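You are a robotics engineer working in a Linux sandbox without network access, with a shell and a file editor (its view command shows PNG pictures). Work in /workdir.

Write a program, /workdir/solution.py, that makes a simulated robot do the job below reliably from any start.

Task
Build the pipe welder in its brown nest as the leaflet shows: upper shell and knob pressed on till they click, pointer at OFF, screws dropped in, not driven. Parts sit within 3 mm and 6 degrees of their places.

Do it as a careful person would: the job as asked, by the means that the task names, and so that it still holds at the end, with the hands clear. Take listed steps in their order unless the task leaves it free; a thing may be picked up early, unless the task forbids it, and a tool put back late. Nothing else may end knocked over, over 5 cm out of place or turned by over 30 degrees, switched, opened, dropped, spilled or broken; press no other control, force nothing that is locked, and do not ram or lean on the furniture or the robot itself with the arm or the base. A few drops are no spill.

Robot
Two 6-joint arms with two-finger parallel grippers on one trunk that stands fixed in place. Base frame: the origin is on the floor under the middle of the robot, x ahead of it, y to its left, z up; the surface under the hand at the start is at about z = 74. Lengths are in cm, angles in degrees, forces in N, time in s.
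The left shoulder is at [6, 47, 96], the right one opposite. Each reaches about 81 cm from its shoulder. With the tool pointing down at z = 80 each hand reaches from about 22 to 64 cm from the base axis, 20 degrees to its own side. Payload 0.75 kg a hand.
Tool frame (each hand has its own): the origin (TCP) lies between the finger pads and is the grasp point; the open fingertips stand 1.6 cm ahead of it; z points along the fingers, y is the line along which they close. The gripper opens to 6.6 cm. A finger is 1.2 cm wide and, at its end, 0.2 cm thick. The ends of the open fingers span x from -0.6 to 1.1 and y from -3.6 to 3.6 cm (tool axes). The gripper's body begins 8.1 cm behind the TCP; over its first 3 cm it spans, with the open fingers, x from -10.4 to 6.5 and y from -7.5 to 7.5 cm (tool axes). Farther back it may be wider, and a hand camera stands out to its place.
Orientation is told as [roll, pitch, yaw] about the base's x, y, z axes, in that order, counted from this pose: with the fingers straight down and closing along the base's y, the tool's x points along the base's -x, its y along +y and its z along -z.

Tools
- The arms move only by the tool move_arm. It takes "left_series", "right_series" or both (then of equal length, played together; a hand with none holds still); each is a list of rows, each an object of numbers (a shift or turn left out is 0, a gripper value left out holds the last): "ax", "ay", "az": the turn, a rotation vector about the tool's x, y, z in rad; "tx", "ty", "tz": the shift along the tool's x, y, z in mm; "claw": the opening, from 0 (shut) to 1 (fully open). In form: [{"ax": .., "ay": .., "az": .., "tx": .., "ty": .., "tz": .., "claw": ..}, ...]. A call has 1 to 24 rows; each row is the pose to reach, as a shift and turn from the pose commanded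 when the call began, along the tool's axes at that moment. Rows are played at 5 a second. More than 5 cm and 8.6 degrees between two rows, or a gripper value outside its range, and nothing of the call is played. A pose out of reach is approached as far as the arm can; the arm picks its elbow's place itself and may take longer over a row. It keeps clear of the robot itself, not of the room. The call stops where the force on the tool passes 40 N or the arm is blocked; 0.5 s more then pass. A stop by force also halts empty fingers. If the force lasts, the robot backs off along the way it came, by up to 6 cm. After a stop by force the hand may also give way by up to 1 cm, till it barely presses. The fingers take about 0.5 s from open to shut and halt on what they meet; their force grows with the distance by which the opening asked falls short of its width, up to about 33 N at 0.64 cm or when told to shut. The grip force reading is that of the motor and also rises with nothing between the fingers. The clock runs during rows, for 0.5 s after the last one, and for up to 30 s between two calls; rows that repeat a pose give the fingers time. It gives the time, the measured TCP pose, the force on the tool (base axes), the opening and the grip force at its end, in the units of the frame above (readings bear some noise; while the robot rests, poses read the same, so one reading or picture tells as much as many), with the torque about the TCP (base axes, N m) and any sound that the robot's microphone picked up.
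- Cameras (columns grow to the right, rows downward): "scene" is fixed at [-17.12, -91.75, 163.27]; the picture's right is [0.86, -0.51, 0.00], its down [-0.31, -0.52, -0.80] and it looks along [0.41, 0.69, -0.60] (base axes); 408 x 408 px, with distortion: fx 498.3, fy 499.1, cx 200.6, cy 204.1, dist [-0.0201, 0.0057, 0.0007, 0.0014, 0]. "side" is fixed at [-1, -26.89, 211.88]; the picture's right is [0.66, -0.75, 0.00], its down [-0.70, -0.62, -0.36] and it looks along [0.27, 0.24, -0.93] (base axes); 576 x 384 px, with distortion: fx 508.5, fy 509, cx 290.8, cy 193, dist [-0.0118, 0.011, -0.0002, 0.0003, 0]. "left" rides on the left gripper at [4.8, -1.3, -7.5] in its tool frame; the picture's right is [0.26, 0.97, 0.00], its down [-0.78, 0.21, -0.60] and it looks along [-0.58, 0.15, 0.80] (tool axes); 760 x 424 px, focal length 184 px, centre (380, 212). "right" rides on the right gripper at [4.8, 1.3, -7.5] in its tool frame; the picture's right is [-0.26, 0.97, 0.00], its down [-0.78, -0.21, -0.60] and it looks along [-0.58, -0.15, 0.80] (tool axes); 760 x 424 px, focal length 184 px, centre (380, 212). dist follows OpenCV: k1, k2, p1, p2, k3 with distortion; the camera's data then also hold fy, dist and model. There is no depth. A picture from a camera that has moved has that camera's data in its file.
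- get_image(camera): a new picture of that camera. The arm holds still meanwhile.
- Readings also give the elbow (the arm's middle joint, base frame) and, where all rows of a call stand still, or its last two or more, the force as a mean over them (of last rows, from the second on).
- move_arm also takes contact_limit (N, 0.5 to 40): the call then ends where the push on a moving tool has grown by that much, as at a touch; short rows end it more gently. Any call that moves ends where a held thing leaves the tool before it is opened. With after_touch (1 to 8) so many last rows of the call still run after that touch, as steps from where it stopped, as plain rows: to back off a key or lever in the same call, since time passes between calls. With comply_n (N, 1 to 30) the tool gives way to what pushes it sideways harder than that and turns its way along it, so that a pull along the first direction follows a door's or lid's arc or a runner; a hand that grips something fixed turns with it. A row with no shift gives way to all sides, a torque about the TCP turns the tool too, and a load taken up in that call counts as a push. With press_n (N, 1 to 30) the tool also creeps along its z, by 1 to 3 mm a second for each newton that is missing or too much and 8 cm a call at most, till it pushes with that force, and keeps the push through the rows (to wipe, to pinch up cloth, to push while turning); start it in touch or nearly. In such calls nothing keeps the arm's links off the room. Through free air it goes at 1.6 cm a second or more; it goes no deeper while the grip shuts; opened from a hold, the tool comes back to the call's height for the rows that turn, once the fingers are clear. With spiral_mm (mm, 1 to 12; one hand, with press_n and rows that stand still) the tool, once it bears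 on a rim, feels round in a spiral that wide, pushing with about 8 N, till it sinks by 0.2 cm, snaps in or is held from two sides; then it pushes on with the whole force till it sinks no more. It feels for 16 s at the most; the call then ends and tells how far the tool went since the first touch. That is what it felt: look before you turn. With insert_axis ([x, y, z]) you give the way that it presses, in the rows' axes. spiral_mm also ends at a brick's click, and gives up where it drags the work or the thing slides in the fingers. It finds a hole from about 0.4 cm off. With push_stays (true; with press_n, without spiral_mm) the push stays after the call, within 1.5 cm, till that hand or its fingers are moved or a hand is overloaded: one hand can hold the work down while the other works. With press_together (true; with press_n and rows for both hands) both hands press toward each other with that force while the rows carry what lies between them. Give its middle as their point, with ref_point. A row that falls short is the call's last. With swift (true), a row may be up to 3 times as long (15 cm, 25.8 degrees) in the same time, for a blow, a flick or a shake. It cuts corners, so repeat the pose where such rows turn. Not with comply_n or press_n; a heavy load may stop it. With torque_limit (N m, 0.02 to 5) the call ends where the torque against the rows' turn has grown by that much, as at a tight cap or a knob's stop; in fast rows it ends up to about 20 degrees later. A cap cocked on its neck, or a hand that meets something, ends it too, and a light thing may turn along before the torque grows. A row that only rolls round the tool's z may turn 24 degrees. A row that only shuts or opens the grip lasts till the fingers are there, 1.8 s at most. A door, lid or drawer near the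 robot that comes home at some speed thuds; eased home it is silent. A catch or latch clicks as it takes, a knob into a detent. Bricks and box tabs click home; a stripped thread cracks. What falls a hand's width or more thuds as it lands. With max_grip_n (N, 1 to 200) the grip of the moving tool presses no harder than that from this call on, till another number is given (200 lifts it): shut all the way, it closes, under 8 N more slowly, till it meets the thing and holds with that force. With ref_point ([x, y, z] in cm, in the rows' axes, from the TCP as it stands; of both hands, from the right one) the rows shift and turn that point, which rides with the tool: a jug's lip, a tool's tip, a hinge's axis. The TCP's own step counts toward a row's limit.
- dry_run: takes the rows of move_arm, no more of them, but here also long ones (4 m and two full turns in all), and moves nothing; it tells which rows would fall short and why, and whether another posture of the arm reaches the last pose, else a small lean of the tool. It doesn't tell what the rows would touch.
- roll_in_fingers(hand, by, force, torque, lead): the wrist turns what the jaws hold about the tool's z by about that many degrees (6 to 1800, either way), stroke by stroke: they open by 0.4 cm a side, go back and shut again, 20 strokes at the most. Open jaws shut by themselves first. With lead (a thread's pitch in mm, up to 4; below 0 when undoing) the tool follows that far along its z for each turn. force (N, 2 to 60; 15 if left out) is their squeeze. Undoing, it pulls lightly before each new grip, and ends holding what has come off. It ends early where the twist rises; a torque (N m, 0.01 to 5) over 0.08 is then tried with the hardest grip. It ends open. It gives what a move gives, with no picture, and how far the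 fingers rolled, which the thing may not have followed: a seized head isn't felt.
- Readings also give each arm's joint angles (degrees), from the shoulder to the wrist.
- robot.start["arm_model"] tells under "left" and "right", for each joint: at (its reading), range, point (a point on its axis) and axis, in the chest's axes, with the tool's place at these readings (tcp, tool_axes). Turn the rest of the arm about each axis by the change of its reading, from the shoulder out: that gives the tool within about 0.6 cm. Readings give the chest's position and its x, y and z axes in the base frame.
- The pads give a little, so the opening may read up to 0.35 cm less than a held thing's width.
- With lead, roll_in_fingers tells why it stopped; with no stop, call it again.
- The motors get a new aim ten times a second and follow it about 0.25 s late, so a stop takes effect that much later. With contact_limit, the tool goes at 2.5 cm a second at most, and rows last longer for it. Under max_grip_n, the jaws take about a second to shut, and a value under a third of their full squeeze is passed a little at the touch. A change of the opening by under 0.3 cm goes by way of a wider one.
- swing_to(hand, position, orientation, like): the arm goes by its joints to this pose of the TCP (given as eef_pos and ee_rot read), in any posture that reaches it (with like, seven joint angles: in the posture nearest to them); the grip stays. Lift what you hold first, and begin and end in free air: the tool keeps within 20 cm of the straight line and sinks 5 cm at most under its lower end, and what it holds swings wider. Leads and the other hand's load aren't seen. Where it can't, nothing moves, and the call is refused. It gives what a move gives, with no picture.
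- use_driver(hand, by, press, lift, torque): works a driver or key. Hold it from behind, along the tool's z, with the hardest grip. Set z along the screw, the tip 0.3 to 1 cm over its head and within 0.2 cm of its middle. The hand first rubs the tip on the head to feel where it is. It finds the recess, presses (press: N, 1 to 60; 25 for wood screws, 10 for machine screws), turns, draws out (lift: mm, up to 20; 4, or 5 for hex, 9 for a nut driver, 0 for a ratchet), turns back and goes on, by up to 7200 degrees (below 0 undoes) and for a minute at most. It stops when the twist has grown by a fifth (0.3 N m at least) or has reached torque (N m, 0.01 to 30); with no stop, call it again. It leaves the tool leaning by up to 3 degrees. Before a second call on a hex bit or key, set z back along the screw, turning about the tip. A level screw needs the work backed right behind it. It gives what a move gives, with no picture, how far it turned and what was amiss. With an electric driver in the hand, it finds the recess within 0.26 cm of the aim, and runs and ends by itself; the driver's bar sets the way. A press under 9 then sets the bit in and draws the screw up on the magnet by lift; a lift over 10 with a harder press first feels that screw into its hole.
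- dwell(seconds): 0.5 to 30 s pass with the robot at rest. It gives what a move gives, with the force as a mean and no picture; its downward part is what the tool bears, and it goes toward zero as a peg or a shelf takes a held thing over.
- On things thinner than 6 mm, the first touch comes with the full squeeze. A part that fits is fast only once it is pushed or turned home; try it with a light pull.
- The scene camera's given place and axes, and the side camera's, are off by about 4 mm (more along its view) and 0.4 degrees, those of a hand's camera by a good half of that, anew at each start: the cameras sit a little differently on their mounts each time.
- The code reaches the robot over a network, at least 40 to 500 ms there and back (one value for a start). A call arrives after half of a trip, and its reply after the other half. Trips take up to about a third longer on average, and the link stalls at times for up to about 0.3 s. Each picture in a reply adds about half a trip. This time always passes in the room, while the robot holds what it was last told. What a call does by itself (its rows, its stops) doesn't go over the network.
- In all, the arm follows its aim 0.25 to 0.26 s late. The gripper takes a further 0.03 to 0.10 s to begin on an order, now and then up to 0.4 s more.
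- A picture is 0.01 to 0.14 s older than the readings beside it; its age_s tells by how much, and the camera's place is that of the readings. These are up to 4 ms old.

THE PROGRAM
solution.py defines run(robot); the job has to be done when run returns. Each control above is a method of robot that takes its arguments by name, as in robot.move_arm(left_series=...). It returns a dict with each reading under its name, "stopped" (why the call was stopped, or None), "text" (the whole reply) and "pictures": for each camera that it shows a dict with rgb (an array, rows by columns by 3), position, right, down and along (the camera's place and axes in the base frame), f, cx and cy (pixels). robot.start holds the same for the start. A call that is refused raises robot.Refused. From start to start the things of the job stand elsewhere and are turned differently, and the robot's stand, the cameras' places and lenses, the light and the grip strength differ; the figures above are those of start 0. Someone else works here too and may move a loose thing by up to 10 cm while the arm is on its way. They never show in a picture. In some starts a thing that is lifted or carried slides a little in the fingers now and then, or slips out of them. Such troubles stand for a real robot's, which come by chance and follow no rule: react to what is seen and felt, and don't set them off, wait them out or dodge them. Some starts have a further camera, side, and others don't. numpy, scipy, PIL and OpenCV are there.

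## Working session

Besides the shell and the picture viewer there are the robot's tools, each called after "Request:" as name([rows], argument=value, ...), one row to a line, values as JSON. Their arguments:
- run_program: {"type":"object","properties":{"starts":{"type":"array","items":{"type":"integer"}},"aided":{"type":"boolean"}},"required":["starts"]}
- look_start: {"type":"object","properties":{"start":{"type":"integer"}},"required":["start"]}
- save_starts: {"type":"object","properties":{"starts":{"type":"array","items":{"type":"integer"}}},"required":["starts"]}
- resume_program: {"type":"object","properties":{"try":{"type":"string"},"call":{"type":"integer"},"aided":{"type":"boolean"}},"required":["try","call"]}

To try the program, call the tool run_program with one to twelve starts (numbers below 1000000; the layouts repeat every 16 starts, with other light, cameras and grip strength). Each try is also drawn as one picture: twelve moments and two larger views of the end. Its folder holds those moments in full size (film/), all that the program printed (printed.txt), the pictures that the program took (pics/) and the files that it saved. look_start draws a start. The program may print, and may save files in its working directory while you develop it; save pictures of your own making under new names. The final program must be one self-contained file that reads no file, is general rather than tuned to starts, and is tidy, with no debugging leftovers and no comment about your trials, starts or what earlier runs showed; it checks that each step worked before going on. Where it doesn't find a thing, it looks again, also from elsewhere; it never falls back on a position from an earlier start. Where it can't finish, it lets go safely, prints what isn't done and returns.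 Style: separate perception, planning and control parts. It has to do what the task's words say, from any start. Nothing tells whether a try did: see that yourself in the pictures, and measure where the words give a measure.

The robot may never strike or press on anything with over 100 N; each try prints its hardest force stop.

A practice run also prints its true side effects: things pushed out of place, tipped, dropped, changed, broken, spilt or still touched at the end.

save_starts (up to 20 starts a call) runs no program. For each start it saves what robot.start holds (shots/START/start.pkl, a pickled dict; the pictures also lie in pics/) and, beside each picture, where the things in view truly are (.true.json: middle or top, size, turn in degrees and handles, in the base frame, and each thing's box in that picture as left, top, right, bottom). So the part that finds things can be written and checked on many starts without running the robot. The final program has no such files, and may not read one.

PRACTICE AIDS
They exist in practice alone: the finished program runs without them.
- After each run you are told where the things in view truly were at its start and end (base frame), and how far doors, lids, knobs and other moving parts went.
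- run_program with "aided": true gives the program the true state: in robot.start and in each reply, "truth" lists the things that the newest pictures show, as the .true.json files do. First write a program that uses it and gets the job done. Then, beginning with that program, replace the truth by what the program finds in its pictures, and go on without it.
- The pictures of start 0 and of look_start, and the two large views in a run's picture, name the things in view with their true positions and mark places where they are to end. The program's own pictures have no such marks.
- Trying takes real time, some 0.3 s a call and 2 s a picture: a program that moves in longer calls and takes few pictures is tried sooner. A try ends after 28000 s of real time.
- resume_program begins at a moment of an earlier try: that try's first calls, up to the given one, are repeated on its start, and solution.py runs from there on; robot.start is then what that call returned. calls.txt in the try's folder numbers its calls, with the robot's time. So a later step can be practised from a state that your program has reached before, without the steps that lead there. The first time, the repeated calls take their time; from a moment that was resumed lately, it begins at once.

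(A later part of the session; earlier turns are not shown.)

```bash
cd /workdir; sed -n 330,640p src/j_work.py
```

```text
        load.goal = load.arm.tool @ inverse(view.tool) @ self.target(load)

    def set_down(self, load):
        """Stands a load on the bench."""
        load.arm.glide(load.tool_at(0.5), step=0.6)
        load.lower(-0.15, 5.0)
        self.scene.places[load.name] = self.target(load) @ inverse(load.goal) @ shifted(load.place(), -load.height() * UP)
        self.let_go(load)

    def let_go(self, load):
        """Opens the fingers as far as there is room, and lifts them clear."""
        arm, width, judge = load.arm, load.move.grasp.width, Judge(self.scene.relief([load.name]))
        tool = self.target(load) @ inverse(load.goal) @ arm.tool
        top = apply(load.place(), load.kind.skin)[:, 2].max()
        arm.relax()
        self.load, gap = None, judge.widest(tool, width)
        arm.set_gap(gap)
        note("open", gap, arm.gap, arm.grip, arm.force[2])
        if arm.grip > 1.5:
            gap = min(max(arm.gap, gap) + 0.4, FULL_GAP)
            arm.set_gap(gap)
        wider = judge.widest(shifted(tool, 0.5 * UP), width)
        if wider > gap + 0.3:
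            arm.rise(0.6)
            arm.set_gap(wider)
        arm.rise(max(top - apply(arm.tool, finger_points(arm.gap))[:, 2].min() + 1.0, 1.0))

    def land(self, load):
        """Lowers a load onto its seat's rim, or past it."""
        kind = load.kind
        hover = kind.entry + (0.3 if kind.big else 0.25)
        load.arm.home_in(shifted(load.landing(), hover * UP) @ load.hand(), apply(load.held, kind.nose), 0.08, 0.15, 3)
        load.lower(kind.sure, TOUCH, 0.19)

    def feel_round(self, load):
        """Slides a load that lightly bears on a rim to and fro, and follows it down where it gives."""
        arm, (across, along) = load.arm, load.sides()
        if load.bearing() > 6:
            arm.push(UP * min(0.035 * (load.bearing() - 4), 0.3))
        if not load.kind.slant:
            toward = unit(load.miss() * [1, 1, 0])
            arm.sweep(*[toward * reach for reach in (0.2, 0.35, 0.35, 0, 0)])
            load.lower(load.kind.sure, TOUCH - 1, 0.15)
        if not load.entered():
            miss = load.miss() * [1, 1, 0]
            middle, end = miss @ across, miss @ along - 0.24
            arm.sweep(*[across * (middle + side) + along * reach for side, reach in zip(
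                [0.3, 0.3, -0.3, -0.3] * 3, np.linspace(end + 0.42, end, 12))], miss - 0.1 * along, miss - 0.1 * UP)
            load.lower(load.kind.sure, TOUCH, 0.15)

    def try_entry(self, load):
        """Lands a load on its seat and feels for the way in. Tells whether it went in."""
        self.land(load)
        trace = [state(load)]
        rim = load.height()
        for attempt in range(2):
            before = load.height()
            if not load.entered():
                self.feel_round(load)
                trace += [state(load)]
            if load.height() > before - 0.1:
                break
        note("TRY", load.name, "IN" if load.entered() else "no", *trace)
        if load.entered():
            return True
        load.touched_at(rim)
        return False

    def push_home(self, load):
        """Takes a load that has entered down to where it can be let go. Tells whether it got there."""
        arm, kind = load.arm, load.kind
        if self.has_clicked(load):
            return True
        if not kind.stem:
            load.refine(self.lookout.look(arm, load), self.scene)
        note("in", state(load), lean_of(load.place()))
        if load.height() > kind.entry - 0.12 or lean_of(load.place()) > kind.slant + 4:
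            return False
        load.lower(kind.drop, 7.0)
        for wiggle in range(3):
            hangs = load.height() > kind.drop + 0.15 or kind.big and kind.buttons and load.bearing() > 6
            if hangs and not self.has_clicked(load):
                miss = load.miss() * [1, 1, 0]
                arm.sweep(*[miss + [x, y, 0] for x, y in circle(0, 0, 0.2, 6)], miss)
                load.lower(kind.drop, 7.0)
                note("wiggle", state(load))
        if kind.buttons and not kind.big and load.height() < 0.35 and not self.has_clicked(load):
            load.lower(-0.3, 9.0)
        note("down", state(load))
        if self.has_clicked(load):
            return True
        if load.tries and kind.stands and kind.entry < 0.8 and not kind.buttons:
            return load.height() < kind.entry - 0.27 and length(load.miss()[:2]) < 0.2
        return load.height() < kind.drop + 0.25 and length(load.miss()[:2]) < 0.33

    def insert(self, load):
        """Brings a load into its seat, as deep as it can be let go."""
        arm, kind = load.arm, load.kind
        self.carry(load, kind.entry + 1.2)
        while not (self.try_entry(load) and self.push_home(load)):
            load.tries += 1
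            if load.tries % (6 if kind.stands else 16) == 0:
                raise Mishap("the %s doesn't go in" % load.name)
            arm.rise(max(kind.entry + 0.7 - load.height(), 0.3))
            if kind.stem:
                load.views = [self.lookout.look(arm, load)]
                arm.rise(1.0)
            self.sight(load)
            if not self.is_reachable(load):
                self.carry(load, kind.entry + 1.2)

    def aim_screw(self, load):
        """Measures a screw against the plain top of the shell, then brings it over its hole and measures that."""
        arm, plain = load.arm, apply(self.scene.shell(), PLAIN_TOP)
        tool = load.tool_at(CRUISE - load.goal[2, 3])
        shown = shifted(tool, plain - (CRUISE - plain[2]) * load.ray(tool) - apply(tool, load.held[:3, 3]))
        cruise = apply(tool, TIP)[2]
        arm.travel(shown if Judge(None).reach(arm, shown, 0) is not None else tool, None, cruise)
        load.refine(self.lookout.look(arm, load), self.scene)
        arm.travel(load.tool_at(load.kind.entry + 1.2), None, cruise)
        self.sight(load)

    def try_hole(self, load):
        """Lets a screw down at its hole, and checks by a look that it goes in. Tells whether it did."""
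        kind, touch = load.kind, load.come_down()
        note("TRY", load.name, "IN" if load.entered() else "no", 10 * (touch - load.goal[:3, 3])[:2], state(load))
        if not load.entered():
            load.stand_over(load.missed(touch), 0.2)
            load.lower(kind.entry - 0.55, TOUCH, 0.2)
            note("stood", state(load), lean_of(load.place()))
        if not load.entered():
            return False
        if not load.is_in_hole(self.lookout.look(load.arm, load), apply(self.scene.seat(load.name), kind.entry * UP)):
            load.missed(touch, 0.2)
            return False
        load.stand_over(load.goal[:3, 3], 0.15)
        load.lower(kind.drop, 7.0)
        note("down", state(load))
        return load.height() < kind.entry - 0.75

    def drop_in(self, load):
        """Brings a screw into its hole, as deep as it can be let go."""
        self.aim_screw(load)
        while not self.try_hole(load):
            load.tries += 1
            if load.tries % 16 == 0:
                raise Mishap("the %s doesn't go in" % load.name)
            load.arm.rise(max(load.kind.entry + 0.7 - load.height(), 0.3))
            self.aim_screw(load)

    def is_seated(self, name, arm):
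        """Checks with a look whether a part that was let go sits in its seat."""
        arm.set_gap(max(arm.gap, min(arm.gap + 1.5, 4.0)))
        found = self.lookout.standing(name, [self.lookout.look(arm)], self.scene.places[name])
        if found is None or not found.plausible:
            return False
        self.scene.places[name] = found.place
        return self.scene.in_seat(name)

    def catches(self):
        """How many catches hold, going by the sounds."""
        return self.lookout.sounds.count("snap") - self.lookout.sounds.count("pop")

    def has_clicked(self, load):
        """Whether a load's catch has taken."""
        return bool(load.kind.buttons) and self.catches() > sum(bool(KINDS[name].buttons) for name in self.scene.seated)

    def press(self, point, force, way):
        """Presses on a point with shut fingertips, till something clicks, a force is reached or a way is made."""
        choice = Judge(self.scene.relief()).pressing(self.arms, point + 0.3 * UP)
        if choice is None:
            return
        arm, tool = choice
        self.lookout.use(arm)
        arm.travel(shifted(tool, 1.5 * UP), 0, CRUISE)
        view, before = self.lookout.look(arm), self.catches()
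        tool = arm.tool @ inverse(view.tool) @ tool
        arm.home_in(shifted(tool, 0.2 * UP), across=0.15, along=0.2, tries=2)
        for step in range(12):
            arm.sink(0.2)
            note("press", apply(arm.tool, TIP) - point, arm.force, arm.sounds)
            if arm.force[2] > force or self.catches() != before or tool[2, 3] - arm.tool[2, 3] > way + 0.3:
                break
        arm.rise(2.5)

    def tamp(self, name):
        """Presses lightly on a part that has stuck on the way into its seat."""
        crown = KINDS[name].crown
        point = apply(self.scene.places[name], crown)
        note("TAMP", name)
        self.press(point, 7.0, point[2] - apply(self.scene.seat(name), crown)[2] + 0.3)
        self.tamped = True

    def latch(self):
        """Presses the seated parts that have a catch until each has clicked. Tells whether they all hold."""
        names = [name for name in self.scene.seated if KINDS[name].buttons]
        for name in names[::-1]:
            for button in KINDS[name].buttons:
                if self.catches() < len(names):
                    self.press(apply(self.scene.seat(name), button), HARDEST_PRESS, 1.0)
        return self.catches() >= len(names)

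    def recover(self, keep=True):
        """Gets the hand clear after a mishap. What it still holds is stood on the bench, unless it would fall over."""
        load, arm = self.load, self.lookout.active
        if load is None and 0.05 < arm.gap < 6:
            arm.set_gap(arm.gap + 0.5)
        if load is not None:
            self.scene.places[load.name] = load.place()
            load.mishaps += 1
        arm.rise(max(1.0, CRUISE - 1 - apply(arm.tool, TIP)[2]))
        if load is not None and not load.is_held():
            self.load = None
        elif load is not None and (load.kind.stands or load.mishaps > 2 or not keep):
            load.move = Planner(self.scene, [arm], load.name).put_back(load.move, load.held)
            load.goal, load.twist = load.move.goal, pose()
            arm.travel(load.tool_at(2.0), None, CRUISE + 2)
            self.set_down(load)
        self.upset = False

    def take(self, name):
        """Plans a part's next move, and picks it up."""
        move = Planner(self.scene, self.arms, name, self.failed).next_move()
        if move is None:
            raise Mishap("no hand can take the %s as it lies" % name)
        note("PLAN", name, move.arm.side, move.grasp.width, move.grasp.lean, move.twist, move.to_seat, move.cost)
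        self.failed.append(move.grasp)
        self.tamped = False
        self.pick(name, move)

    def deliver(self, load):
        """Ends a load's move. Tells whether it then sits in its seat."""
        if not load.move.to_seat:
            self.carry(load, 1.5)
            self.set_down(load)
            self.failed.pop()
            return False
        (self.drop_in if load.kind.screw else self.insert)(load)
        self.scene.places[load.name] = self.target(load)
        self.let_go(load)
        return self.is_seated(load.name, load.arm)

    def advance(self, name, jammed):
        """Does what a part that is in sight needs next. Tells whether it then sits in its seat."""
        scene = self.scene
        if self.load is None:
            if scene.in_seat(name) and not jammed:
                return True
            if KINDS[name].crown and scene.over_seat(name) and not self.tamped:
                self.tamp(name)
                return False
            self.take(name)
        return self.deliver(self.load)

    def install(self, name):
        """Does one part's step of the leaflet. Tells whether that worked."""
        scene, jammed, self.failed = self.scene, False, []
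        for attempt in range(ATTEMPTS):
            note("ATTEMPT", name, attempt, snapshot=(self, name))
            try:
                if self.upset:
                    self.recover()
                if name not in scene.seated:
                    if self.load is None and not self.lookout.locate(name, attempt > 0):
                        return False
                    seated, jammed = self.advance(name, jammed), False
                    if not seated:
                        continue
                    scene.seat_part(name)
                if self.latch():
                    return True
                if KINDS[name].buttons:
                    scene.seated.remove(name)
                    jammed = True
            except Mishap as mishap:
                note("MISHAP", str(mishap))
                self.upset = True
        return False

    def withdraw(self):
        """Lets go of what is held and takes both hands away."""
        for attempt in range(4):
            try:
                if self.upset or self.load:
                    self.recover(keep=False)
                for arm in self.arms:
                    self.lookout.park(arm)
                return
            except Mishap:
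                self.upset = True


def pointing(head, point):
    """The pose of a screw with its head at one point and its shank toward another."""
    axis = unit(head - point)
    return pose(head, spin(unit(np.cross(UP, axis)) * np.arccos(min(axis[2], 1.0)))) @ pose(-RodSight.HEAD)


def pitched(held, degrees):
    """A held part's pose after it has turned about the line between the fingertips."""
    return pose(TIP) @ turn("y", degrees) @ pose(-TIP) @ held
```

```bash
cd /workdir; cat src/g_arm.py
```

```text
FULL_GAP = 6.6
TIP = np.array([TIP_X, 0.0, TIP_Z])


class Mishap(Exception):
    """A step can't go on as planned."""


class Arm:
    """Moves a hand to true poses, allowing for the sag and the friction of its joints.

    droop: how far a load draws the hand down. trim: how far past a goal it has to aim at the place where it is.
    """

    def __init__(self, robot, side, sounds):
        self.robot, self.side, self.sounds = robot, side, sounds
        self.chain = Chain(robot.start["arm_model"][side], robot.start["chest position"])
        self.calibration = Calibration(self.chain)
        self._take(robot.start)
        self.camera = HandCamera(robot.start["pictures"][side], self.read_pose, self.calibration)
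        self.heading = np.zeros(6)
        self.droop, self.trim = 0.0, np.zeros(3)
        self.aim, self.aim_lost = self._command(self.joints, self.heading), True

    def _take(self, reply):
        angles = Rotation.from_euler("xyz", reply[self.side + "_ee_rot"], degrees=True)
        self.read_pose = pose(reply[self.side + "_eef_pos"], angles.as_matrix()) @ DOWN
        self.joints = self.chain.solve(self.read_pose)
        self.gap = reply[self.side + "_finger_gap"]
        self.force, self.grip = np.array(reply[self.side + "_contact_force"]), reply[self.side + "_grip_force"]
        self.reply = reply
        self.sounds += re.findall("snap|pop", str(reply.get("heard", "")))

    @property
    def tool(self):
        return self.calibration.tool(self.joints)

    def _slack(self, joints):
        """How far each joint sags from its command, and how far friction holds it to either side of that."""
        tool, points, _ = self.chain.frames(joints)
        outward = about_z(np.radians(joints[0]))[:, 0]
        elbow, wrist, hand = (np.array([points[2], points[3], tool[:3, 3]]) - points[0]) @ outward / 50
        sag = np.array([0, 0.38 * elbow + 0.66 * wrist + 0.33 * hand, 1.0 * (wrist - elbow) + 0.2 * (hand - elbow),
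                        0, 0.6 * (hand - wrist) - 0.12, 0])
        return sag, np.array([0.17, 0.3, 0.25, 0.15, 0.28, 0.2]) + 0.45 * np.abs(sag)

    def _command(self, joints, heading):
        """The pose to command so that joints moving with a heading (-1 to 1 each) come to these angles."""
        sag, friction = self._slack(joints)
        return shifted(self.chain.forward(joints - sag + heading * friction), self.droop * UP)

    def _send(self, aims, gap=None, **options):
        """Plays commanded poses."""
        steps, last = [], self.aim
        for aim in aims:
            count = int(max(length(aim[:3, 3] - last[:3, 3]) / 4.8, angle_between(last, aim) / 8.3)) + 1
            steps += [blend(last, aim, (k + 1) / count) for k in range(count)]
            last = aim
        for first in range(0, len(steps), 24):
            rows = []
            for aim in steps[first:first + 24]:
                step = inverse(self.aim) @ aim
                rows.append(dict(zip(("tx", "ty", "tz", "ax", "ay", "az"),
                                     np.r_[10 * step[:3, 3], spin_vector(step)].tolist())))
                if gap is not None:
                    rows[-1]["claw"] = float(np.clip(gap / FULL_GAP, 0, 1))
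            try:
                self._take(self.robot.move_arm(**{self.side + "_series": rows}, **options))
            except self.robot.Refused as refusal:
                raise Mishap(str(refusal)) from None
            self.aim = aim
            self.aim_lost |= "out of reach" in self.reply["text"]
            if self.reply["stopped"]:
                self.heading, self.droop, self.trim = np.zeros(6), 0.0, np.zeros(3)
                self.aim, self.aim_lost = self.read_pose, True
                raise Mishap(self.reply["stopped"])
        if "out of reach" in self.reply["text"]:
            reached = self._command(self.joints, np.zeros(6))
            if length(reached[:3, 3] - self.aim[:3, 3]) > 1.2:
                self.aim = reached

    def _follow(self, path, gap=None, **options):
        """Leads the joints through a list of angles."""
        aims, last = [], self.joints
        for joints in path:
            self.heading = np.clip(self.heading + (joints - last) / 0.15, -1, 1)
            aims.append(self._command(joints, self.heading))
            last = joints
        self._send(aims, gap, **options)

    def _line(self, start, end, step):
        """The joints along a straight line of the tool; it slows down toward its end."""
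        count = int(max(length(end[:3, 3] - start[:3, 3]) / step, angle_between(start, end) / 6)) + 1
        shares = np.r_[np.arange(1, count), count - 0.35, count] / count
        return [self.calibration.joints(blend(start, end, share)) for share in shares]

    def glide(self, *tools, step=2.0, gap=None, **options):
        """Moves in straight lines through tool poses, by about step cm in a row."""
        path, last = [], self.tool
        for tool in tools:
            path += self._line(last, tool, step)
            last = tool
        self._follow(path, gap, **options)

    def _swing(self, start, end):
        """The joints along the way that turns them all evenly."""
        samples = [self.chain.forward(start + (end - start) * share) for share in np.linspace(0, 1, 9)]
        count = int(sum(max(length(b[:3, 3] - a[:3, 3]) / 4.0, angle_between(a, b) / 7.5)
                        for a, b in zip(samples, samples[1:]))) + 1
        return [start + (end - start) * share for share in np.r_[0.4, np.arange(1, count), count - 0.35, count] / count]

    def travel(self, tool, gap=None, cruise=0.0):
        """Moves through free air to a tool pose, crossing over with the fingertips no lower than a height."""
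        if self.aim_lost:
            self.find_aim()
        self.droop, self.trim = 0.0, np.zeros(3)
        start = self.tool
        rise, over = (shifted(end, max(0.0, cruise - apply(end, TIP)[2]) * UP) for end in (start, tool))
        path = self._line(start, rise, 2.5)[:-2] + [self.calibration.joints(rise)]
        path += self._swing(path[-1], self.calibration.joints(over))
        if over[2, 3] > tool[2, 3] + 0.01:
            path += self._line(over, tool, 2.5)
        self._follow(path, gap)
        droop = tool[2, 3] - self.tool[2, 3]
        if self.aim_lost:
            self.find_aim()
        elif droop > 0.2:
            self.droop = min(droop, 1.0)

    def find_aim(self):
        """Gives the arm a known command again. The hand has to be in free air."""
        aim = self._command(self.joints, np.zeros(6))
        angles = Rotation.from_matrix((aim @ DOWN)[:3, :3]).as_euler("xyz", degrees=True)
        try:
            self._take(self.robot.swing_to(hand=self.side, position=aim[:3, 3].tolist(), orientation=angles.tolist(),
                                           like=self.reply[self.side + "_joint angles"]))
            self.aim, self.aim_lost = aim, False
        except self.robot.Refused:
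            pass

    def push(self, *shifts, gap=None, **options):
        """Shifts the command as it stands by each of some vectors in turn, one in a row."""
        self._send([shifted(self.aim, shift) for shift in shifts], gap, **options)

    def _swept(self, shift, point):
        """The command that shifts a point of the tool: sideways by the wrist alone, up or down by the arm."""
        wrist = apply(self.aim, [0, 0, -self.chain.hand])
        lever = apply(self.aim, point) - wrist
        return pose(wrist + shift * UP, spin(np.cross(UP, shift) / lever[2])) @ pose(-wrist) @ self.aim

    def sweep(self, *shifts):
        """Takes the fingertips to each of some offsets in turn."""
        self._send([self._swept(shift, TIP) for shift in shifts])

    def lead(self, point, goal, stride, force, loose=0.0):
        """Takes a point of the tool straight up or down to a goal in short steps, steering it back onto that line.

        It stops where a force resists it, and isn't steered over the last stretch, as long as loose.
        Returns where the point last was without that force.
        """
        free, waits = apply(self.tool, point), 0
        sign = np.sign(goal[2] - free[2])
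        for step in range(16):
            miss = goal - apply(self.tool, point)
            if -sign * self.force[2] > force or sign * miss[2] < 0.06:
                break
            free, steered = goal - miss, sign * miss[2] - loose
            aside = miss * [1, 1, 0] * (steered > 0)
            if length(aside) > (0.09 if steered < 0.25 else 0.22) and waits < 4:
                waits += 1
            else:
                aside = aside + sign * (stride * UP - 0.04 * self.axes_at(self.tool)[0] * (steered > 0))
            self._send([self._swept(aside, point)])
        return free

    def rise(self, height, gap=None):
        """Lifts the hand straight up, gently at first."""
        start = self.tool
        lifts = [lift for lift in (0.15, 0.35, 0.6, 1.0, 1.6, 2.4, 3.5, 5.0, 7.0) if lift < height] + [height]
        self._follow([self.calibration.joints(shifted(start, lift * UP)) for lift in lifts], gap)

    def sink(self, depth, step=0.12):
        """Lowers the command of a hand that last moved down."""
        count = int(abs(depth) / step) + 1
        self.push(*[-UP * depth * (k + 1) / count for k in range(count)])

    def relax(self):
        """Stops pressing on what the hand touches, and creeping on, without lifting it."""
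        eased = self._command(self.joints, np.zeros(6))
        share = min(1.0, (0.6 + 0.055 * max(self.force[2], 0)) / max(eased[2, 3] - self.aim[2, 3], 0.1))
        self.heading = self.heading * (1 - share)
        self._send([blend(self.aim, eased, share)])

    def axes_at(self, tool):
        """Outward from the shoulder, sideways and up, as rows."""
        return about_z(np.radians(self.chain.bearing(tool[:3, 3]))).T

    def home_in(self, tool, point=TIP, across=0.08, along=0.12, tries=4, gap=None, clear=0.0):
        """Brings a point of the tool to its place in a pose, always arriving from the same side.

        clear lengthens the straight way down. Returns what is left of the way.
        """
        outward, sideways, _ = self.axes_at(tool)
        side = sideways * (-1 if self.side == "right" else 1)
        for attempt in range(tries):
            goal = shifted(tool, self.trim)
            run_up = shifted(goal, (0.9 + clear) * UP - 0.35 * outward + 0.35 * side)
            path = self._line(self.tool, run_up, 1.5)[:-1]
            path[-1] = self.calibration.joints(run_up)
            path += [self.calibration.joints(shifted(goal, lift * UP + short * (side - outward)))
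                     for lift, short in ((0.8 + clear, 0.1), (0.65 + clear, 0), (0.35 + clear / 3, 0), (0.12, 0), (0, 0))]
            self._follow(path, gap)
            miss = apply(tool, point) - apply(self.tool, point)
            if self.force[2] > 5.5:
                self.trim = self.trim + max(miss[2], 0.15) * UP
            elif length(miss[:2]) < across and abs(miss[2]) < along:
                break
            else:
                self.trim = self.trim + np.clip(miss, -1, 1) / (1 + 0.55 * attempt)
        return miss

    def set_gap(self, gap, **options):
        self._send([self.aim], gap, **options)

    def close(self, gap, gently):
        """Grips. A gentle start lets the part settle between the fingers."""
        for options in [{"max_grip_n": 7}, {"max_grip_n": 200}] if gently else [{}]:
            self.set_gap(gap, **options)

    def look(self):
        """A view from the hand's camera."""
        reply = self.robot.get_image(camera=self.side)
        self.sounds += re.findall("snap|pop", str(reply.get("heard", "")))
        picture = reply["pictures"][self.side]
        return picture, self.camera.view(picture, self.gap)
```

```bash
cd /workdir; cat src/h_plan.py
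```

```text
# ======================================================================================
# Planning: grasps, and ways to bring a part to its seat
# ======================================================================================


def finger_points(gap):
    """Points on the fingers, in the tool's frame."""
    points = []
    for rise in np.r_[np.arange(0, 2.5, 0.2), np.arange(2.5, 7.1, 0.75)]:
        inner, outer = gap / 2 + FINGER_TAPER * rise, gap / 2 + 0.2 + 0.43 * min(rise, 5.6)
        xs = np.linspace(-0.13 - 0.365 * rise, 0.84 + (0.2 if rise < 5 else 0.3) * rise, 5 + int(rise))
        points += [(x, sign * y, TIP_Z - rise) for x in xs for y in (inner, outer) for sign in (-1, 1)]
    return np.array(points)


BODY_POINTS = np.array([(x, y, z) for z in (-8.1, -11.1, -15.0) for x, half in (
    (-10.4, 3.0), (-8.0, 3.0), (-5.5, 3.0), (-3.0, 7.5), (0.0, 7.5), (3.0, 7.5), (4.8, 3.5), (6.5, 3.5))
                        for y in np.linspace(-half, half, 7)])
BODY_GUARD = np.array([(9.1, 0, -9), (-6, 0, -9)] + [(x, side * y, -9) for side in (-1, 1)
                                                     for x, y in ((0, 10.7), (7, 7.5), (-4.5, 7.5))])
STAND_EDGE = 15.2
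LEANS = (0, 8, -8, 16, -16, 24, -24, 32, -32, 40, -38, 46, -44, 52)
OPENING, LETTING_GO = 0.9, 0.36
SHALLOW_BITE = np.array([-0.35, 0.0, -0.15])
DETOUR = 20.0


class Grasp:
    """A way to hold a part: hand is the tool's pose in the part's frame, bite the point's offset from the fingertips."""

    def __init__(self, cost, point, yaw, width, lean, bite, spare, opening=OPENING):
        self.cost, self.point, self.width, self.lean, self.spare = cost, np.array(point, float), width, lean, spare
        self.opening = opening
        self.hand = pose(point) @ turn("z", yaw - 90) @ DOWN @ turn("y", -lean) @ pose(-TIP - bite)

    def gap(self, twist=0.0):
        """The opening with which the fingers come down."""
        return min(self.width + self.opening + abs(twist) / 40, FULL_GAP)

    def twisted(self, place, twist):
        """The pose into which the closing fingers turn a part."""
        pivot = apply(place, self.point)
        return pose(pivot) @ turn("z", twist) @ pose(-pivot) @ place


def grasps_of(kind, upright=True):
    leans = LEANS if upright else LEANS + (90, -90, 70, -70, 110, -110, 136, -136, 128, -128, 142, -142)
    bites = [(12 * back, kind.bite + back * UP) for back in ((0,) if upright else (0, 0.2, 0.35))]
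    costs = {lean: kind.big * max(0, abs(lean) - 20) for lean in leans}
    if kind.screw:
        bites = bites[:1] + [(6, SHALLOW_BITE)] * (not upright)
        costs = {lean: 30 * (lean < 16) + 1.2 * max(0, lean - 32) * (lean < 56) for lean in leans if 0 <= lean <= 90}
    opening = OPENING if upright else 0.5
    return [Grasp(3 * rank + extra + cost, point, yaw + flip, width, lean, bite, rank >= len(kind.grips), opening)
            for rank, (point, yaw, width) in enumerate(kind.grips + kind.spare) for flip in (0, 180)
            for lean, cost in costs.items() for extra, bite in bites]


def tool_lean(tool):
    return 180 - lean_of(tool)


class Judge:
    """Rates poses of a hand among the things on the bench. Lower is better; None means impossible."""

    def __init__(self, relief):
        self.relief = relief
        self._fingers = {}

    def fingers_room(self, tool, gap, margin):
        gap = round(gap, 1)
        if gap not in self._fingers:
            self._fingers[gap] = finger_points(gap)
        return self.relief.room(apply(tool, self._fingers[gap]), margin)

    def widest(self, tool, width):
        """How wide there is room to open the fingers round a part."""
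        spare = next((spare for spare in (1.2, 0.9, 0.7, 0.5) if self.fingers_room(tool, width + spare, 0.1) > 0), LETTING_GO)
        return min(width + spare, FULL_GAP)

    def opening(self, tool, least):
        """The opening with which the fingers best come down round a part."""
        spare = next((spare for spare in (0.9, 0.6, 0.3) if self.fingers_room(tool, least + spare, 0.4) > 0), 0)
        return min(least + spare, FULL_GAP)

    def reach(self, arm, tool, lift):
        chain = arm.chain
        if chain.stretch(tool) < -4:
            return None
        for height in (lift, 0):
            joints = arm.calibration.joints(shifted(tool, height * UP))
            read = chain.forward(joints)
            if not chain.reaches(read, 0.7) or apply(read, BODY_GUARD)[:, 0].min() < STAND_EDGE:
                return None
        return (4 * max(0.0, 2.5 - chain.stretch(read)) + 1.5 * max(0.0, joints[1] - 65)
                + 0.2 * max(0.0, abs(joints[5]) - 140) + 0.5 * max(0.0, 30 - joints[4]))

    def hand(self, arm, tool, gap, lift, sink=0.0):
        """sink: how much higher than planned the hand may let go."""
        if tool[2, 2] > -0.56 or abs(tool[2, 1]) > 0.45:
            return None
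        cost = self.reach(arm, tool, lift)
        if cost is None or self.relief.room(apply(tool, BODY_POINTS), 0.6) < 0.3:
            return None
        for margin, penalty in ((0.4, 0), (0.2, 4), (0.1, 10), (0.0, 25)):
            if self.fingers_room(tool, gap, margin) + sink > 0.02:
                return cost + penalty + 40 * abs(tool[2, 1])
        return None

    def best(self, arm, hand, places, gap, lift, lean_cost, sink=0.0):
        """The cost and the best of some poses of a part that look alike."""
        rated = []
        for place in places:
            tool = place @ hand
            cost = self.hand(arm, tool, gap, lift, sink)
            if cost is not None:
                spun = abs(arm.chain.solve(tool)[5])
                rated.append((cost + lean_cost * tool_lean(tool) + 0.01 * spun, place))
        return min(rated, key=lambda item: item[0]) if rated else (None, None)

    def vantage(self, arm, point, distance, slope, spun, gap):
        """A free pose from which the camera has a point in view; slope tells how obliquely."""
        bearing = arm.chain.bearing(point)
        options = itertools.product(range(-20, 57, 4), range(-90, 91, 15), (0, 3, 6), (0, 2, 4, 6))
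        for lean, swivel, farther, outward in sorted(options, key=lambda item: np.abs(item) @ (0.1, 0.05, 0.7, 0.7)):
            tool = turn("z", bearing) @ turn("y", -lean) @ turn("z", spun + swivel) @ DOWN
            aim = [4.8 - slope * (distance + farther), 0, distance + farther - 7.5]
            tool = shifted(tool, point + [outward, 0, 0] - apply(tool, aim))
            cost = self.reach(arm, tool, 0)
            if cost is not None and cost < 3 and self.relief.room(apply(tool, BODY_POINTS), 1.5) > 1.5 and \
                    self.fingers_room(tool, gap, 1.0) > 1:
                return tool
        return None

    def pressing(self, arms, point):
        """The arm and the pose with which shut fingertips best press on a point, or None."""
        rated = []
        for arm, lean in itertools.product(arms, LEANS[:9]):
            hand = Grasp(0, (0, 0, 0.5 * abs(np.sin(np.radians(lean)))), 0, 0, lean, 0, False).hand
            cost, place = self.best(arm, hand, [flat_pose(*point, yaw) for yaw in range(0, 360, 20)], 0, 3.0, 0.5, 0.2)
            if cost is not None:
                rated.append((cost, arm, place @ hand))
        return min(rated, key=lambda item: item[0])[1:] if rated else None


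class Move:
    """One pick and place: the arm, the grasp, and the part's pose before and after.

    twist: how far the closing fingers turn the part.
    """

    def __init__(self, cost, arm, grasp, start, twist, goal=None, to_seat=False):
        self.cost, self.arm, self.grasp, self.start, self.twist = cost, arm, grasp, start, twist
        self.goal, self.to_seat = goal, to_seat

    def ending(self, cost, goal, to_seat):
        return Move(self.cost + cost, self.arm, self.grasp, self.start, self.twist, goal, to_seat)


def cheapest(moves):
    return min((move for move in moves if move is not None), key=lambda move: move.cost, default=None)


class Planner:
    """Finds the next move for a part: straight to its seat, or to a free spot from which that is easier.

    Grasps like those that have failed count as dearer.
    """

    def __init__(self, scene, arms, name, failed=()):
        self.scene, self.arms, self.name, self.kind = scene, arms, name, KINDS[name]
        self.judge = Judge(scene.relief(without=[name]))
        self.place = scene.places[name]
        self.grasps = grasps_of(self.kind, lean_of(self.place) < 45)
        for grasp, other in itertools.product(self.grasps, failed):
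            grasp.cost += (other.width == grasp.width) * (10 if abs(other.lean - grasp.lean) < 10 else 5)
        seats = [scene.seat(name) @ twist for twist in self.kind.alike()]
        self.endings = []
        fitting = [grasp for grasp in self.grasps if not (grasp.spare and (self.kind.stands or self.kind.screw))]
        for arm, grasp in itertools.product(arms, fitting):
            cost, goal = self.judge.best(arm, grasp.hand, seats, grasp.width + LETTING_GO, self.kind.entry + 1.5, 0.35,
                                         self.kind.drop if self.kind.screw else min(0.3, self.kind.entry / 2))
            if cost is not None:
                self.endings.append((cost + 2 * DETOUR * grasp.spare, arm, grasp, goal))
        self.endings.sort(key=lambda item: item[0] + item[2].cost)

    def pick(self, arm, grasp, place, twists=(0,), sink=0.0):
        for twist in twists:
            starts = [place @ alike for alike in self.kind.alike(True)]
            turned = [grasp.twisted(start, twist) for start in starts] if twist else starts
            cost, best = self.judge.best(arm, grasp.hand, turned, grasp.gap(twist), 3.0, 0.2, sink)
            if cost is not None:
                start = next(start for start, other in zip(starts, turned) if other is best)
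                return Move(cost + grasp.cost + abs(twist), arm, grasp, start, twist)
        return None

    def picks(self, twists=(0,), sink=0.0):
        """The ways to take the part up as it lies, the best first."""
        moves = [self.pick(arm, grasp, self.place, twists, sink) for arm in self.arms for grasp in self.grasps]
        return sorted(filter(None, moves), key=lambda move: move.cost)

    def put(self, picks, spots):
        """The best move that sets the part down in one of some poses."""
        rated = [(pick, self.judge.best(pick.arm, pick.grasp.hand, spots, pick.grasp.gap(), 3.0, 0.2)) for pick in picks]
        return cheapest(pick.ending(cost + DETOUR, spot, False) for pick, (cost, spot) in rated if cost is not None)

    def direct(self, place):
        best = None
        for cost, arm, grasp, goal in self.endings:
            if best is not None and cost + grasp.cost >= best.cost:
                break
            pick = self.pick(arm, grasp, place)
            best = cheapest([best, pick and pick.ending(cost, goal, True)])
        return best

    def free_spots(self, side, near):
        """Poses of the part on one of its sides, on level ground with room round them, nearest to a point first."""
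        kind, relief = self.kind, self.judge.relief
        side = shifted(side, -apply(side, kind.middle) * [1, 1, 0] - apply(side, kind.skin)[:, 2].min() * UP)
        body = np.unique(np.round(apply(side, kind.skin) * [2, 2, 0]) / 2, axis=0)
        base = body * (0.6 if kind.big else 2.0)
        grid = np.array(list(itertools.product(np.arange(-36, 39, 2.0), np.arange(-15, 12, 2.0), [0.0])))
        grid[:, 2] = relief.height(apply(self.scene.station, grid), 0.0)[0]
        for x, y, level in grid[np.argsort(np.linalg.norm(apply(self.scene.station, grid) - near, axis=1))]:
            for yaw in range(0, 360, 30) if level < 1.1 else ():
                spot = flat_pose(x, y, level, yaw)
                points, spot = apply(spot, body), self.scene.station @ spot
                if points[:, 1].min() > BENCH_EDGE + 1 and points[:, 0].max() < 40 and \
                        relief.room(apply(spot, body), 0.8 if kind.big else 1.8) > -0.1 and \
                        relief.height(apply(spot, base), 0.0)[0].min() > level - 0.1:
                    yield spot @ side

    def detour(self, to_beat, twists=(0,)):
        """The best move to an upright pose from which the part can go to its seat."""
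        picks = [pick for pick in self.picks(twists) if abs(pick.grasp.lean) < 56][:14]
        if not picks or not self.endings:
            return None
        best, floor = None, DETOUR + picks[0].cost + self.endings[0][0]
        for count, spot in enumerate(self.free_spots(pose(), self.place[:3, 3]) if floor < to_beat else ()):
            way = 0.05 * length(spot[:3, 3] - self.place[:3, 3]) + 0.01 * count
            if floor + way + 2 >= to_beat:
                break
            move = self.put(picks, [spot])
            onward = self.direct(spot) if move is not None and move.cost + way < to_beat else None
            if onward is not None and move.cost + onward.cost + way < to_beat:
                best, to_beat = move, move.cost + onward.cost + way
        return best

    def turn_round(self):
        """A move that lays a fallen part so that it can then be stood up, or taken to its seat."""
        picks = (self.picks() or self.picks(sink=0.2))[:30]
        sides = [side for side, _ in self.kind.sides() if 45 < lean_of(side) < 135]
        if picks and lean_of(self.place) < 135:
            alike = [side @ twist for side in sides for twist in self.kind.alike(True)]
            sides = [min(alike, key=lambda side: (side @ picks[0].grasp.hand)[2, 2])]
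        elif self.kind.turns == ROUND:
            sides = [side @ twist for side in sides for twist in self.kind.alike()[::2]]
        standing = [grasp for grasp in self.grasps if 36 < abs(grasp.lean) < 56]
        for side in sides if picks else ():
            handy = picks[0].arm.chain.shoulder * [1, 0.6, 0] + [32, 0, BENCH_Z]
            for spot in itertools.islice(self.free_spots(side, handy), 240):
                move = self.put(picks, [spot])
                if move is not None and not self.kind.stands:
                    if self.direct(spot):
                        return move
                elif move is not None:
                    onward = filter(None, (self.pick(move.arm, grasp, spot) for grasp in standing))
                    upright = [shifted(turn("z", yaw), apply(spot, self.kind.middle) * [1, 1, 0]
                                       + apply(spot, self.kind.skin)[:, 2].min() * UP) for yaw in range(0, 360, 30)]
                    if self.put(list(onward), upright):
                        return move
        return None

    def put_back(self, move, held):
        """A move that stands a held part on the bench, with the hand turned as it was meant to be if need be."""
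        for hand in (inverse(held), move.grasp.hand):
            for spot in itertools.islice(self.free_spots(pose(), self.place[:3, 3]), 600):
                if self.judge.hand(move.arm, spot @ hand, move.grasp.gap(), 3.0) is not None:
                    return Move(0, move.arm, move.grasp, self.place, 0, spot @ hand @ held)
        return Move(0, move.arm, move.grasp, self.place, 0, move.start @ move.grasp.hand @ held)

    def next_move(self):
        if not self.kind.stands:
            return self.direct(self.place) or (self.turn_round() if lean_of(self.place) > 45 else None)
        if lean_of(self.place) > 45:
            return self.detour(np.inf) or self.turn_round()
        direct = self.direct(self.place)
        return self.detour(np.inf if direct is None else direct.cost) or direct or self.detour(np.inf, (14, -14, 28, -28))
```

```bash
cd /workdir; cat src/d_scene.py; grep -n "screw" src/b_shapes.py; sed -n 95,175p src/b_shapes.py
```

```text
class Relief:
    """The height and the colour of everything on the bench, on a grid in the station's frame."""

    CELL = 0.1
    CORNER = np.array([-62.0, -32.0])
    SIZE = (1240, 760)

    def __init__(self, station, solids):
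        self.station, self.to_station = station, inverse(station)
        solid = join(solids).moved(self.to_station)
        self.tops, self.colours = np.r_[0, solid.faces[..., 2].max(1).clip(0)], np.r_[[(0, 0, 0)], solid.colours]
        self.faces = np.zeros(self.SIZE[::-1], np.uint16)
        cells = np.rint((solid.faces[..., :2] - self.CORNER) / self.CELL * 8).astype(np.int32)
        for face in np.argsort(self.tops[1:]):
            cv2.fillConvexPoly(self.faces, cells[face], int(face + 1), cv2.LINE_8, 3)
        self.heights = self.tops.astype(np.float32)[self.faces]
        self._grown = {}

    def picture(self, view):
        """The colours that a view should show (black where they aren't known), and where it shows side walls."""
        lens = np.array([[view.focal[0], 0, view.centre[0]], [0, view.focal[1], view.centre[1]], [0, 0, 1]])
        seen, levels = np.zeros(view.hidden.shape, np.uint16), np.zeros(view.hidden.shape, np.float32)
        for level in np.arange(0, min(self.tops.max(), 6.0), 0.2):
            plane = np.c_[self.station[:3, :2] * self.CELL, apply(self.station, np.r_[self.CORNER, level]) - view.eye]
            faces = cv2.warpPerspective(self.faces, lens @ view.camera[:3, :3].T @ plane, tuple(map(int, view.size)),
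                                        flags=cv2.INTER_NEAREST)
            hit = (self.tops > level - 0.05)[faces]
            seen[hit], levels[hit] = faces[hit], level
        seen[view.rays(view.pixels())[..., 2] > -0.2] = 0
        return self.colours.astype(np.float32)[seen], self.tops[seen] > levels + 0.18

    def height(self, points, margin):
        """The greatest height within a margin round each point, and the points' own heights."""
        if margin not in self._grown:
            size = 2 * int(round(margin / self.CELL)) + 1
            disc = cv2.getStructuringElement(cv2.MORPH_ELLIPSE if margin < 1 else cv2.MORPH_RECT, (size, size))
            self._grown[margin] = cv2.dilate(self.heights, disc)
        local = apply(self.to_station, points)
        cells = np.clip(np.rint((local[:, :2] - self.CORNER) / self.CELL).astype(int), 0, np.array(self.SIZE) - 1)
        return self._grown[margin][cells[:, 1], cells[:, 0]], local[:, 2]

    def room(self, points, margin):
        """How far some points could sink before one of them met something."""
        below, own = self.height(points, margin)
        return float((own - below).min())


def settle(kind, place, ground, bias=(0, 0, 0)):
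    """The pose in which a part comes to rest on the ground: flat, or tipped over a step.

    bias shifts its centre of weight.
    """
    for step in range(3):
        points, centre = apply(place, kind.skin), apply(place, kind.middle)
        below, own = ground.height(points, 0.0)
        if np.ptp(below) < 0.1 and step == 0:
            return shifted(place, (below - own).max() * UP)
        near = below - own > (below - own).max() - 1.2
        levers = (points[near] - centre - bias)[:, :2]
        limit = 0.1 if kind.big else 0.22
        lift, *slope = linprog([1, 0, 0], -np.c_[np.ones(len(levers)), levers], (own - below)[near],
                               bounds=[(None, None), (-limit, limit), (-limit, limit)]).x
        pivot = centre + bias
        place = pose(pivot + lift * UP, spin([slope[1], -slope[0], 0])) @ pose(-pivot) @ place
        if length(slope) < 0.03:
            break
    return place


class Scene:
    """Where the station and the parts are, as far as that is known."""

    def __init__(self, station):
        self.station = station
        self.leaflet = station @ flat_pose(-2, 18, 0)
        self.places = {name: station @ kind.home for name, kind in KINDS.items() if kind.home is not None}
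        self.seated = []

    def shell(self):
        return self.places["lower shell"] if "lower shell" in self.seated else self.station @ SHELL_IN_NEST

    def seat(self, name):
        return (self.station @ SHELL_IN_NEST if name == "lower shell" else self.shell()) @ KINDS[name].seat

    def seat_part(self, name, place=None):
        """Notes a part as seated. If its place was measured, all that is built moves with it."""
        self.places[name] = self.seat(name)
        self.seated += [] if name in self.seated else [name]
        if place is not None:
            self.places.update({other: place @ inverse(KINDS[name].seat) @ KINDS[other].seat for other in self.seated})

    def loose(self):
        """The parts that lie about, or whose places aren't known."""
        return [name for name, kind in KINDS.items() if name not in self.seated and not self.at_home(name)]

    def at_home(self, name):
        home = KINDS[name].home
        return home is not None and name in self.places and length((self.station @ home - self.places[name])[:3, 3]) < 0.6

    def in_seat(self, name):
        """Whether a part sits in its seat. One with a catch rests a little high until it is pressed."""
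        kind = KINDS[name]
        aside, lift, turned = kind.offset(self.places[name], self.seat(name))
        return aside < 0.28 and lift < (0.45 if kind.buttons else 0.28) and turned < (6 if kind.big else 9)

    def over_seat(self, name):
        """Whether a part has gone part of the way into its seat."""
        aside, lift, turned = KINDS[name].offset(self.places[name], self.seat(name))
        return aside < 0.45 and lift < 1.6 and turned < (13 if KINDS[name].big else 22)

    def stands(self, name):
        """The poses in which something holds a part: its seat, and its holder if it has one."""
        return [self.seat(name)] + ([] if KINDS[name].home is None else [self.station @ KINDS[name].home])

    def middle(self, name):
        return apply(self.places[name], KINDS[name].middle)

    def solids(self, without=(), near=None, radius=12.0):
        return [KINDS[name].shape.moved(place) for name, place in self.places.items() if name not in without
                and (near is None or length(self.middle(name) - near) < radius + KINDS[name].radius)]

    def backdrop(self, without=(), near=None, radius=6.0):
        """What may stand before or behind a part."""
        return join([(BENCH_TOP + STATION).moved(self.station)] + self.solids(without, near, radius))

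    def relief(self, without=()):
        return Relief(self.station, [STATION.moved(self.station), LEAFLET_ROOM.moved(self.leaflet)]
                      + self.solids(without))
37:def plate(bounds, colour, screw_colour):
41:    heads = [decal(circle(x, y, 0.4, 10), top + 0.05, screw_colour)
183:    "screw": lathe([(0.15, 0), (0.15, 2.5), (0.275, 2.5), (0.275, 2.62), (0.17, 2.72)], STEEL, 10),
211:        self.big, self.screw, self.stem = self.radius > 4, shape == "screw", shape.endswith("indicator")
269:KINDS.update({"screw %d" % (number + 1): Kind("screw", hole + (1.86,), 1.95, ROUND, [((0, 0, 2.56), 0, 0.55)],
    wall = shell_wall([(0.83, 0, False), (0.25, 0.25, False), (0, 0.83, False), (0, top, True), (0.24, top, True),
                       (0.24, 0.83, False), (0.42, 0.42, False), (0.83, FLOOR, False)], 1.2)
    boss = lathe([(0.365, FLOOR), (0.365, 1.86)], YELLOW, 12) + decal(circle(0, 0, 0.085, 6), 1.86, hole)
    sockets = [join([lathe([(0.485, FLOOR), (0.485, 0.79)], YELLOW), decal(circle(0, 0, 0.485), 0.79, colour),
                     decal(circle(0, 0, 0.3, 12), 0.794, YELLOW), decal(circle(0, 0, 0.24, 12), 0.798, hole)]
                    ).at(-3.92, y) for y, colour in ((2.15, RED), (3.48, GREEN))]
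    pockets = [fence(rectangle(*box), inset(rectangle(*box), 0.14), FLOOR, z, YELLOW) for box, z in (
        ((-6.13, -3.78, -3.95, -0.6), 1.09), ((-1.62, 0.34, 1.42, 3.98), 1.0), ((0.62, 1.78, 1.62, 3.78), 1.0))]
    ribs = [block(2.46, 4.24, 3.34, 3.64, FLOOR, 1.2, YELLOW), block(5.84, 6.14, 1.6, 3.39, FLOOR, 1.2, YELLOW)]
    post = prism(np.array([(-0.395, -1.84), (0.395, -1.84), (0.395, -1.1), (0.14, -1.1), (0.14, -1.63),
                           (-0.14, -1.63), (-0.14, -1.1), (-0.395, -1.1)]), FLOOR, 1.49, YELLOW)
    posts = [post.moved(flat_pose(-5.98, 2.81, 0, yaw)) for yaw in (0, 180)]
    return join([wall, decal(inset(SHELL_EDGE, 0.83), FLOOR - 0.004, YELLOW)] + sockets + pockets + ribs + posts
                + [boss.at(x, y) for x, y in SCREW_HOLES])


def upper_shell_shape():
    top, radius, hole = 1.91, 0.79, (60, 35, 12)
    rounding = [(inset(SHELL_EDGE, radius * (1 - np.cos(angle))), top - radius * (1 - np.sin(angle)))
                for angle in np.radians([0, 30, 60, 90])]
    return join([shell_wall([(0, 0, True), (0, top - radius, False)], 0.62), loft(rounding, YELLOW, caps=False),
                 decal(inset(SHELL_EDGE, radius), top - 0.004, YELLOW), LABEL,
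                 decal(circle(-4.955, -2.78, 0.37, 12), top, hole)]
                + [decal(circle(*SCREW_HOLES[number], 0.185, 10), top, hole) for number in (1, 4)]
                + [lathe([(0.362, 1.2), (0.362, top + 0.01)], YELLOW, 12).at(*SCREW_HOLES[number])
                   for number in (0, 2, 3)])


def heater_shape():
    half = [(1.6, 2.59), (-3.22, 2.59), (-8.0, 1.29), (-8.49, 0.69)]
    flange = prism(rectangle(-3.48, -0.05, -2.68, 2.68, 0.44), 6.48, 7.53, DARK).moved(turn("y", 90))
    return join([prism(np.array(half + [(x, -y) for x, y in half[::-1]]), 1.0, 2.56, STEEL), flange,
                 block(1.6, 6.48, -2.69, 2.69, 0, 3.48, (115, 142, 162)),
                 block(7.17, 7.84, -1.59, 1.59, 3.36, 3.51, STEEL),
                 block(7.53, 8.28, -1.2, 1.2, 1.1, 2.6, DARK), block(8.28, 8.53, -1.66, 1.66, 0.6, 2.99, DARK)]
                + [decal(circle(x, 0, 0.453, 12), 2.56, (65, 68, 67)) for x in (-7.31, -4.11, -0.72)]
                + [decal(rectangle(x - 0.076, x + 0.076, -1.48, 1.48), 3.48, (65, 85, 100)) for x in (4.1, 5.1, 6.1)])


def thermostat_shape():
    return join([block(-0.99, 0.99, -1.48, 1.48, 0, 0.26, STEEL), block(-0.95, 0.95, -1.43, 0.25, 0.26, 1.45, STEEL),
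                 lathe([(0.3, 1.45), (0.3, 4.03), (0.2, 4.2)], BRASS, 12).at(0, -0.49),
                 lathe([(0.51, 0.26), (0.51, 1.39)], WHITE, 12).at(0, 0.915)]
                + [block(-0.92, 0.92, 0.66, 1.17, z - 0.04, z, (195, 140, 102)) for z in (0.68, 1.08)])


def necked_shape(back):
    """The body, neck and flange that the rocker switch and the mains inlet share."""
    return join([block(0, 0.85, -0.94, 0.94, 0, 1.29, DARK), block(0.85, 1.25, -0.757, 0.757, 0, 1.29, DARK),
                 block(1.25, 1.48, -1.036, 1.036, 0, 1.5, DARK)]).at(back)


def inlet_shape():
    rings = [decal(circle(-0.7, y, radius, 12), 0.75 + 0.004 * layer, colour).moved(turn("y", 90))
             for y in (-0.404, 0.404)
             for layer, (radius, colour) in enumerate([(0.358, (130, 130, 130)), (0.248, DARK), (0.117, BRASS)])]
    return join([necked_shape(-0.73)] + rings)


def capacitor_shape():
    end = decal(rectangle(-0.2, 0.2, -0.61, 0.61), 0.98, (62, 92, 162))
    return join([block(-0.38, 0.38, -0.88, 0.88, -0.98, 0.98, BLUE), end, end.moved(turn("x", 180))]).at(0, 0, 0.98)


def indicator_shape(colour):
    return lathe([(0.12, 0), (0.21, 0.17), (0.21, 0.55), (0.333, 0.55), (0.333, 0.73), (0.21, 0.73), (0.21, 2.72),
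                  (0.12, 2.89)], colour, 12)


SHAPES = {
    "lower shell": lower_shell_shape(),
    "red indicator": indicator_shape(RED),
    "green indicator": indicator_shape(GREEN),
    "lamp keeper": join([block(-0.6, 0.6, -1.3, 1.3, 0, 1.19, DARK, 0.21)]
                        + [decal(circle(0, y, 0.267, 12), 1.19, (18, 18, 18)) for y in (-0.67, 0.67)]),
    "mica shield": block(-0.094, 0.094, -1.58, 1.58, 0, 2.79, (198, 182, 140)),
    "dial thermostat": thermostat_shape(),
    "shaft bush": fence(circle(0, 0, 0.7, 20), circle(0, 0, 0.335, 20), 0, 1.19, ORANGE),
    "terminal block": join([block(-0.786, 0.786, -1.09, 1.09, 0, 1.98, WHITE)]
                           + [decal(circle(x, y, 0.234, 10), 1.98, BRASS) for x in (-0.4, 0.4) for y in (-0.55, 0.55)]),
    "blue capacitor": capacitor_shape(),
```

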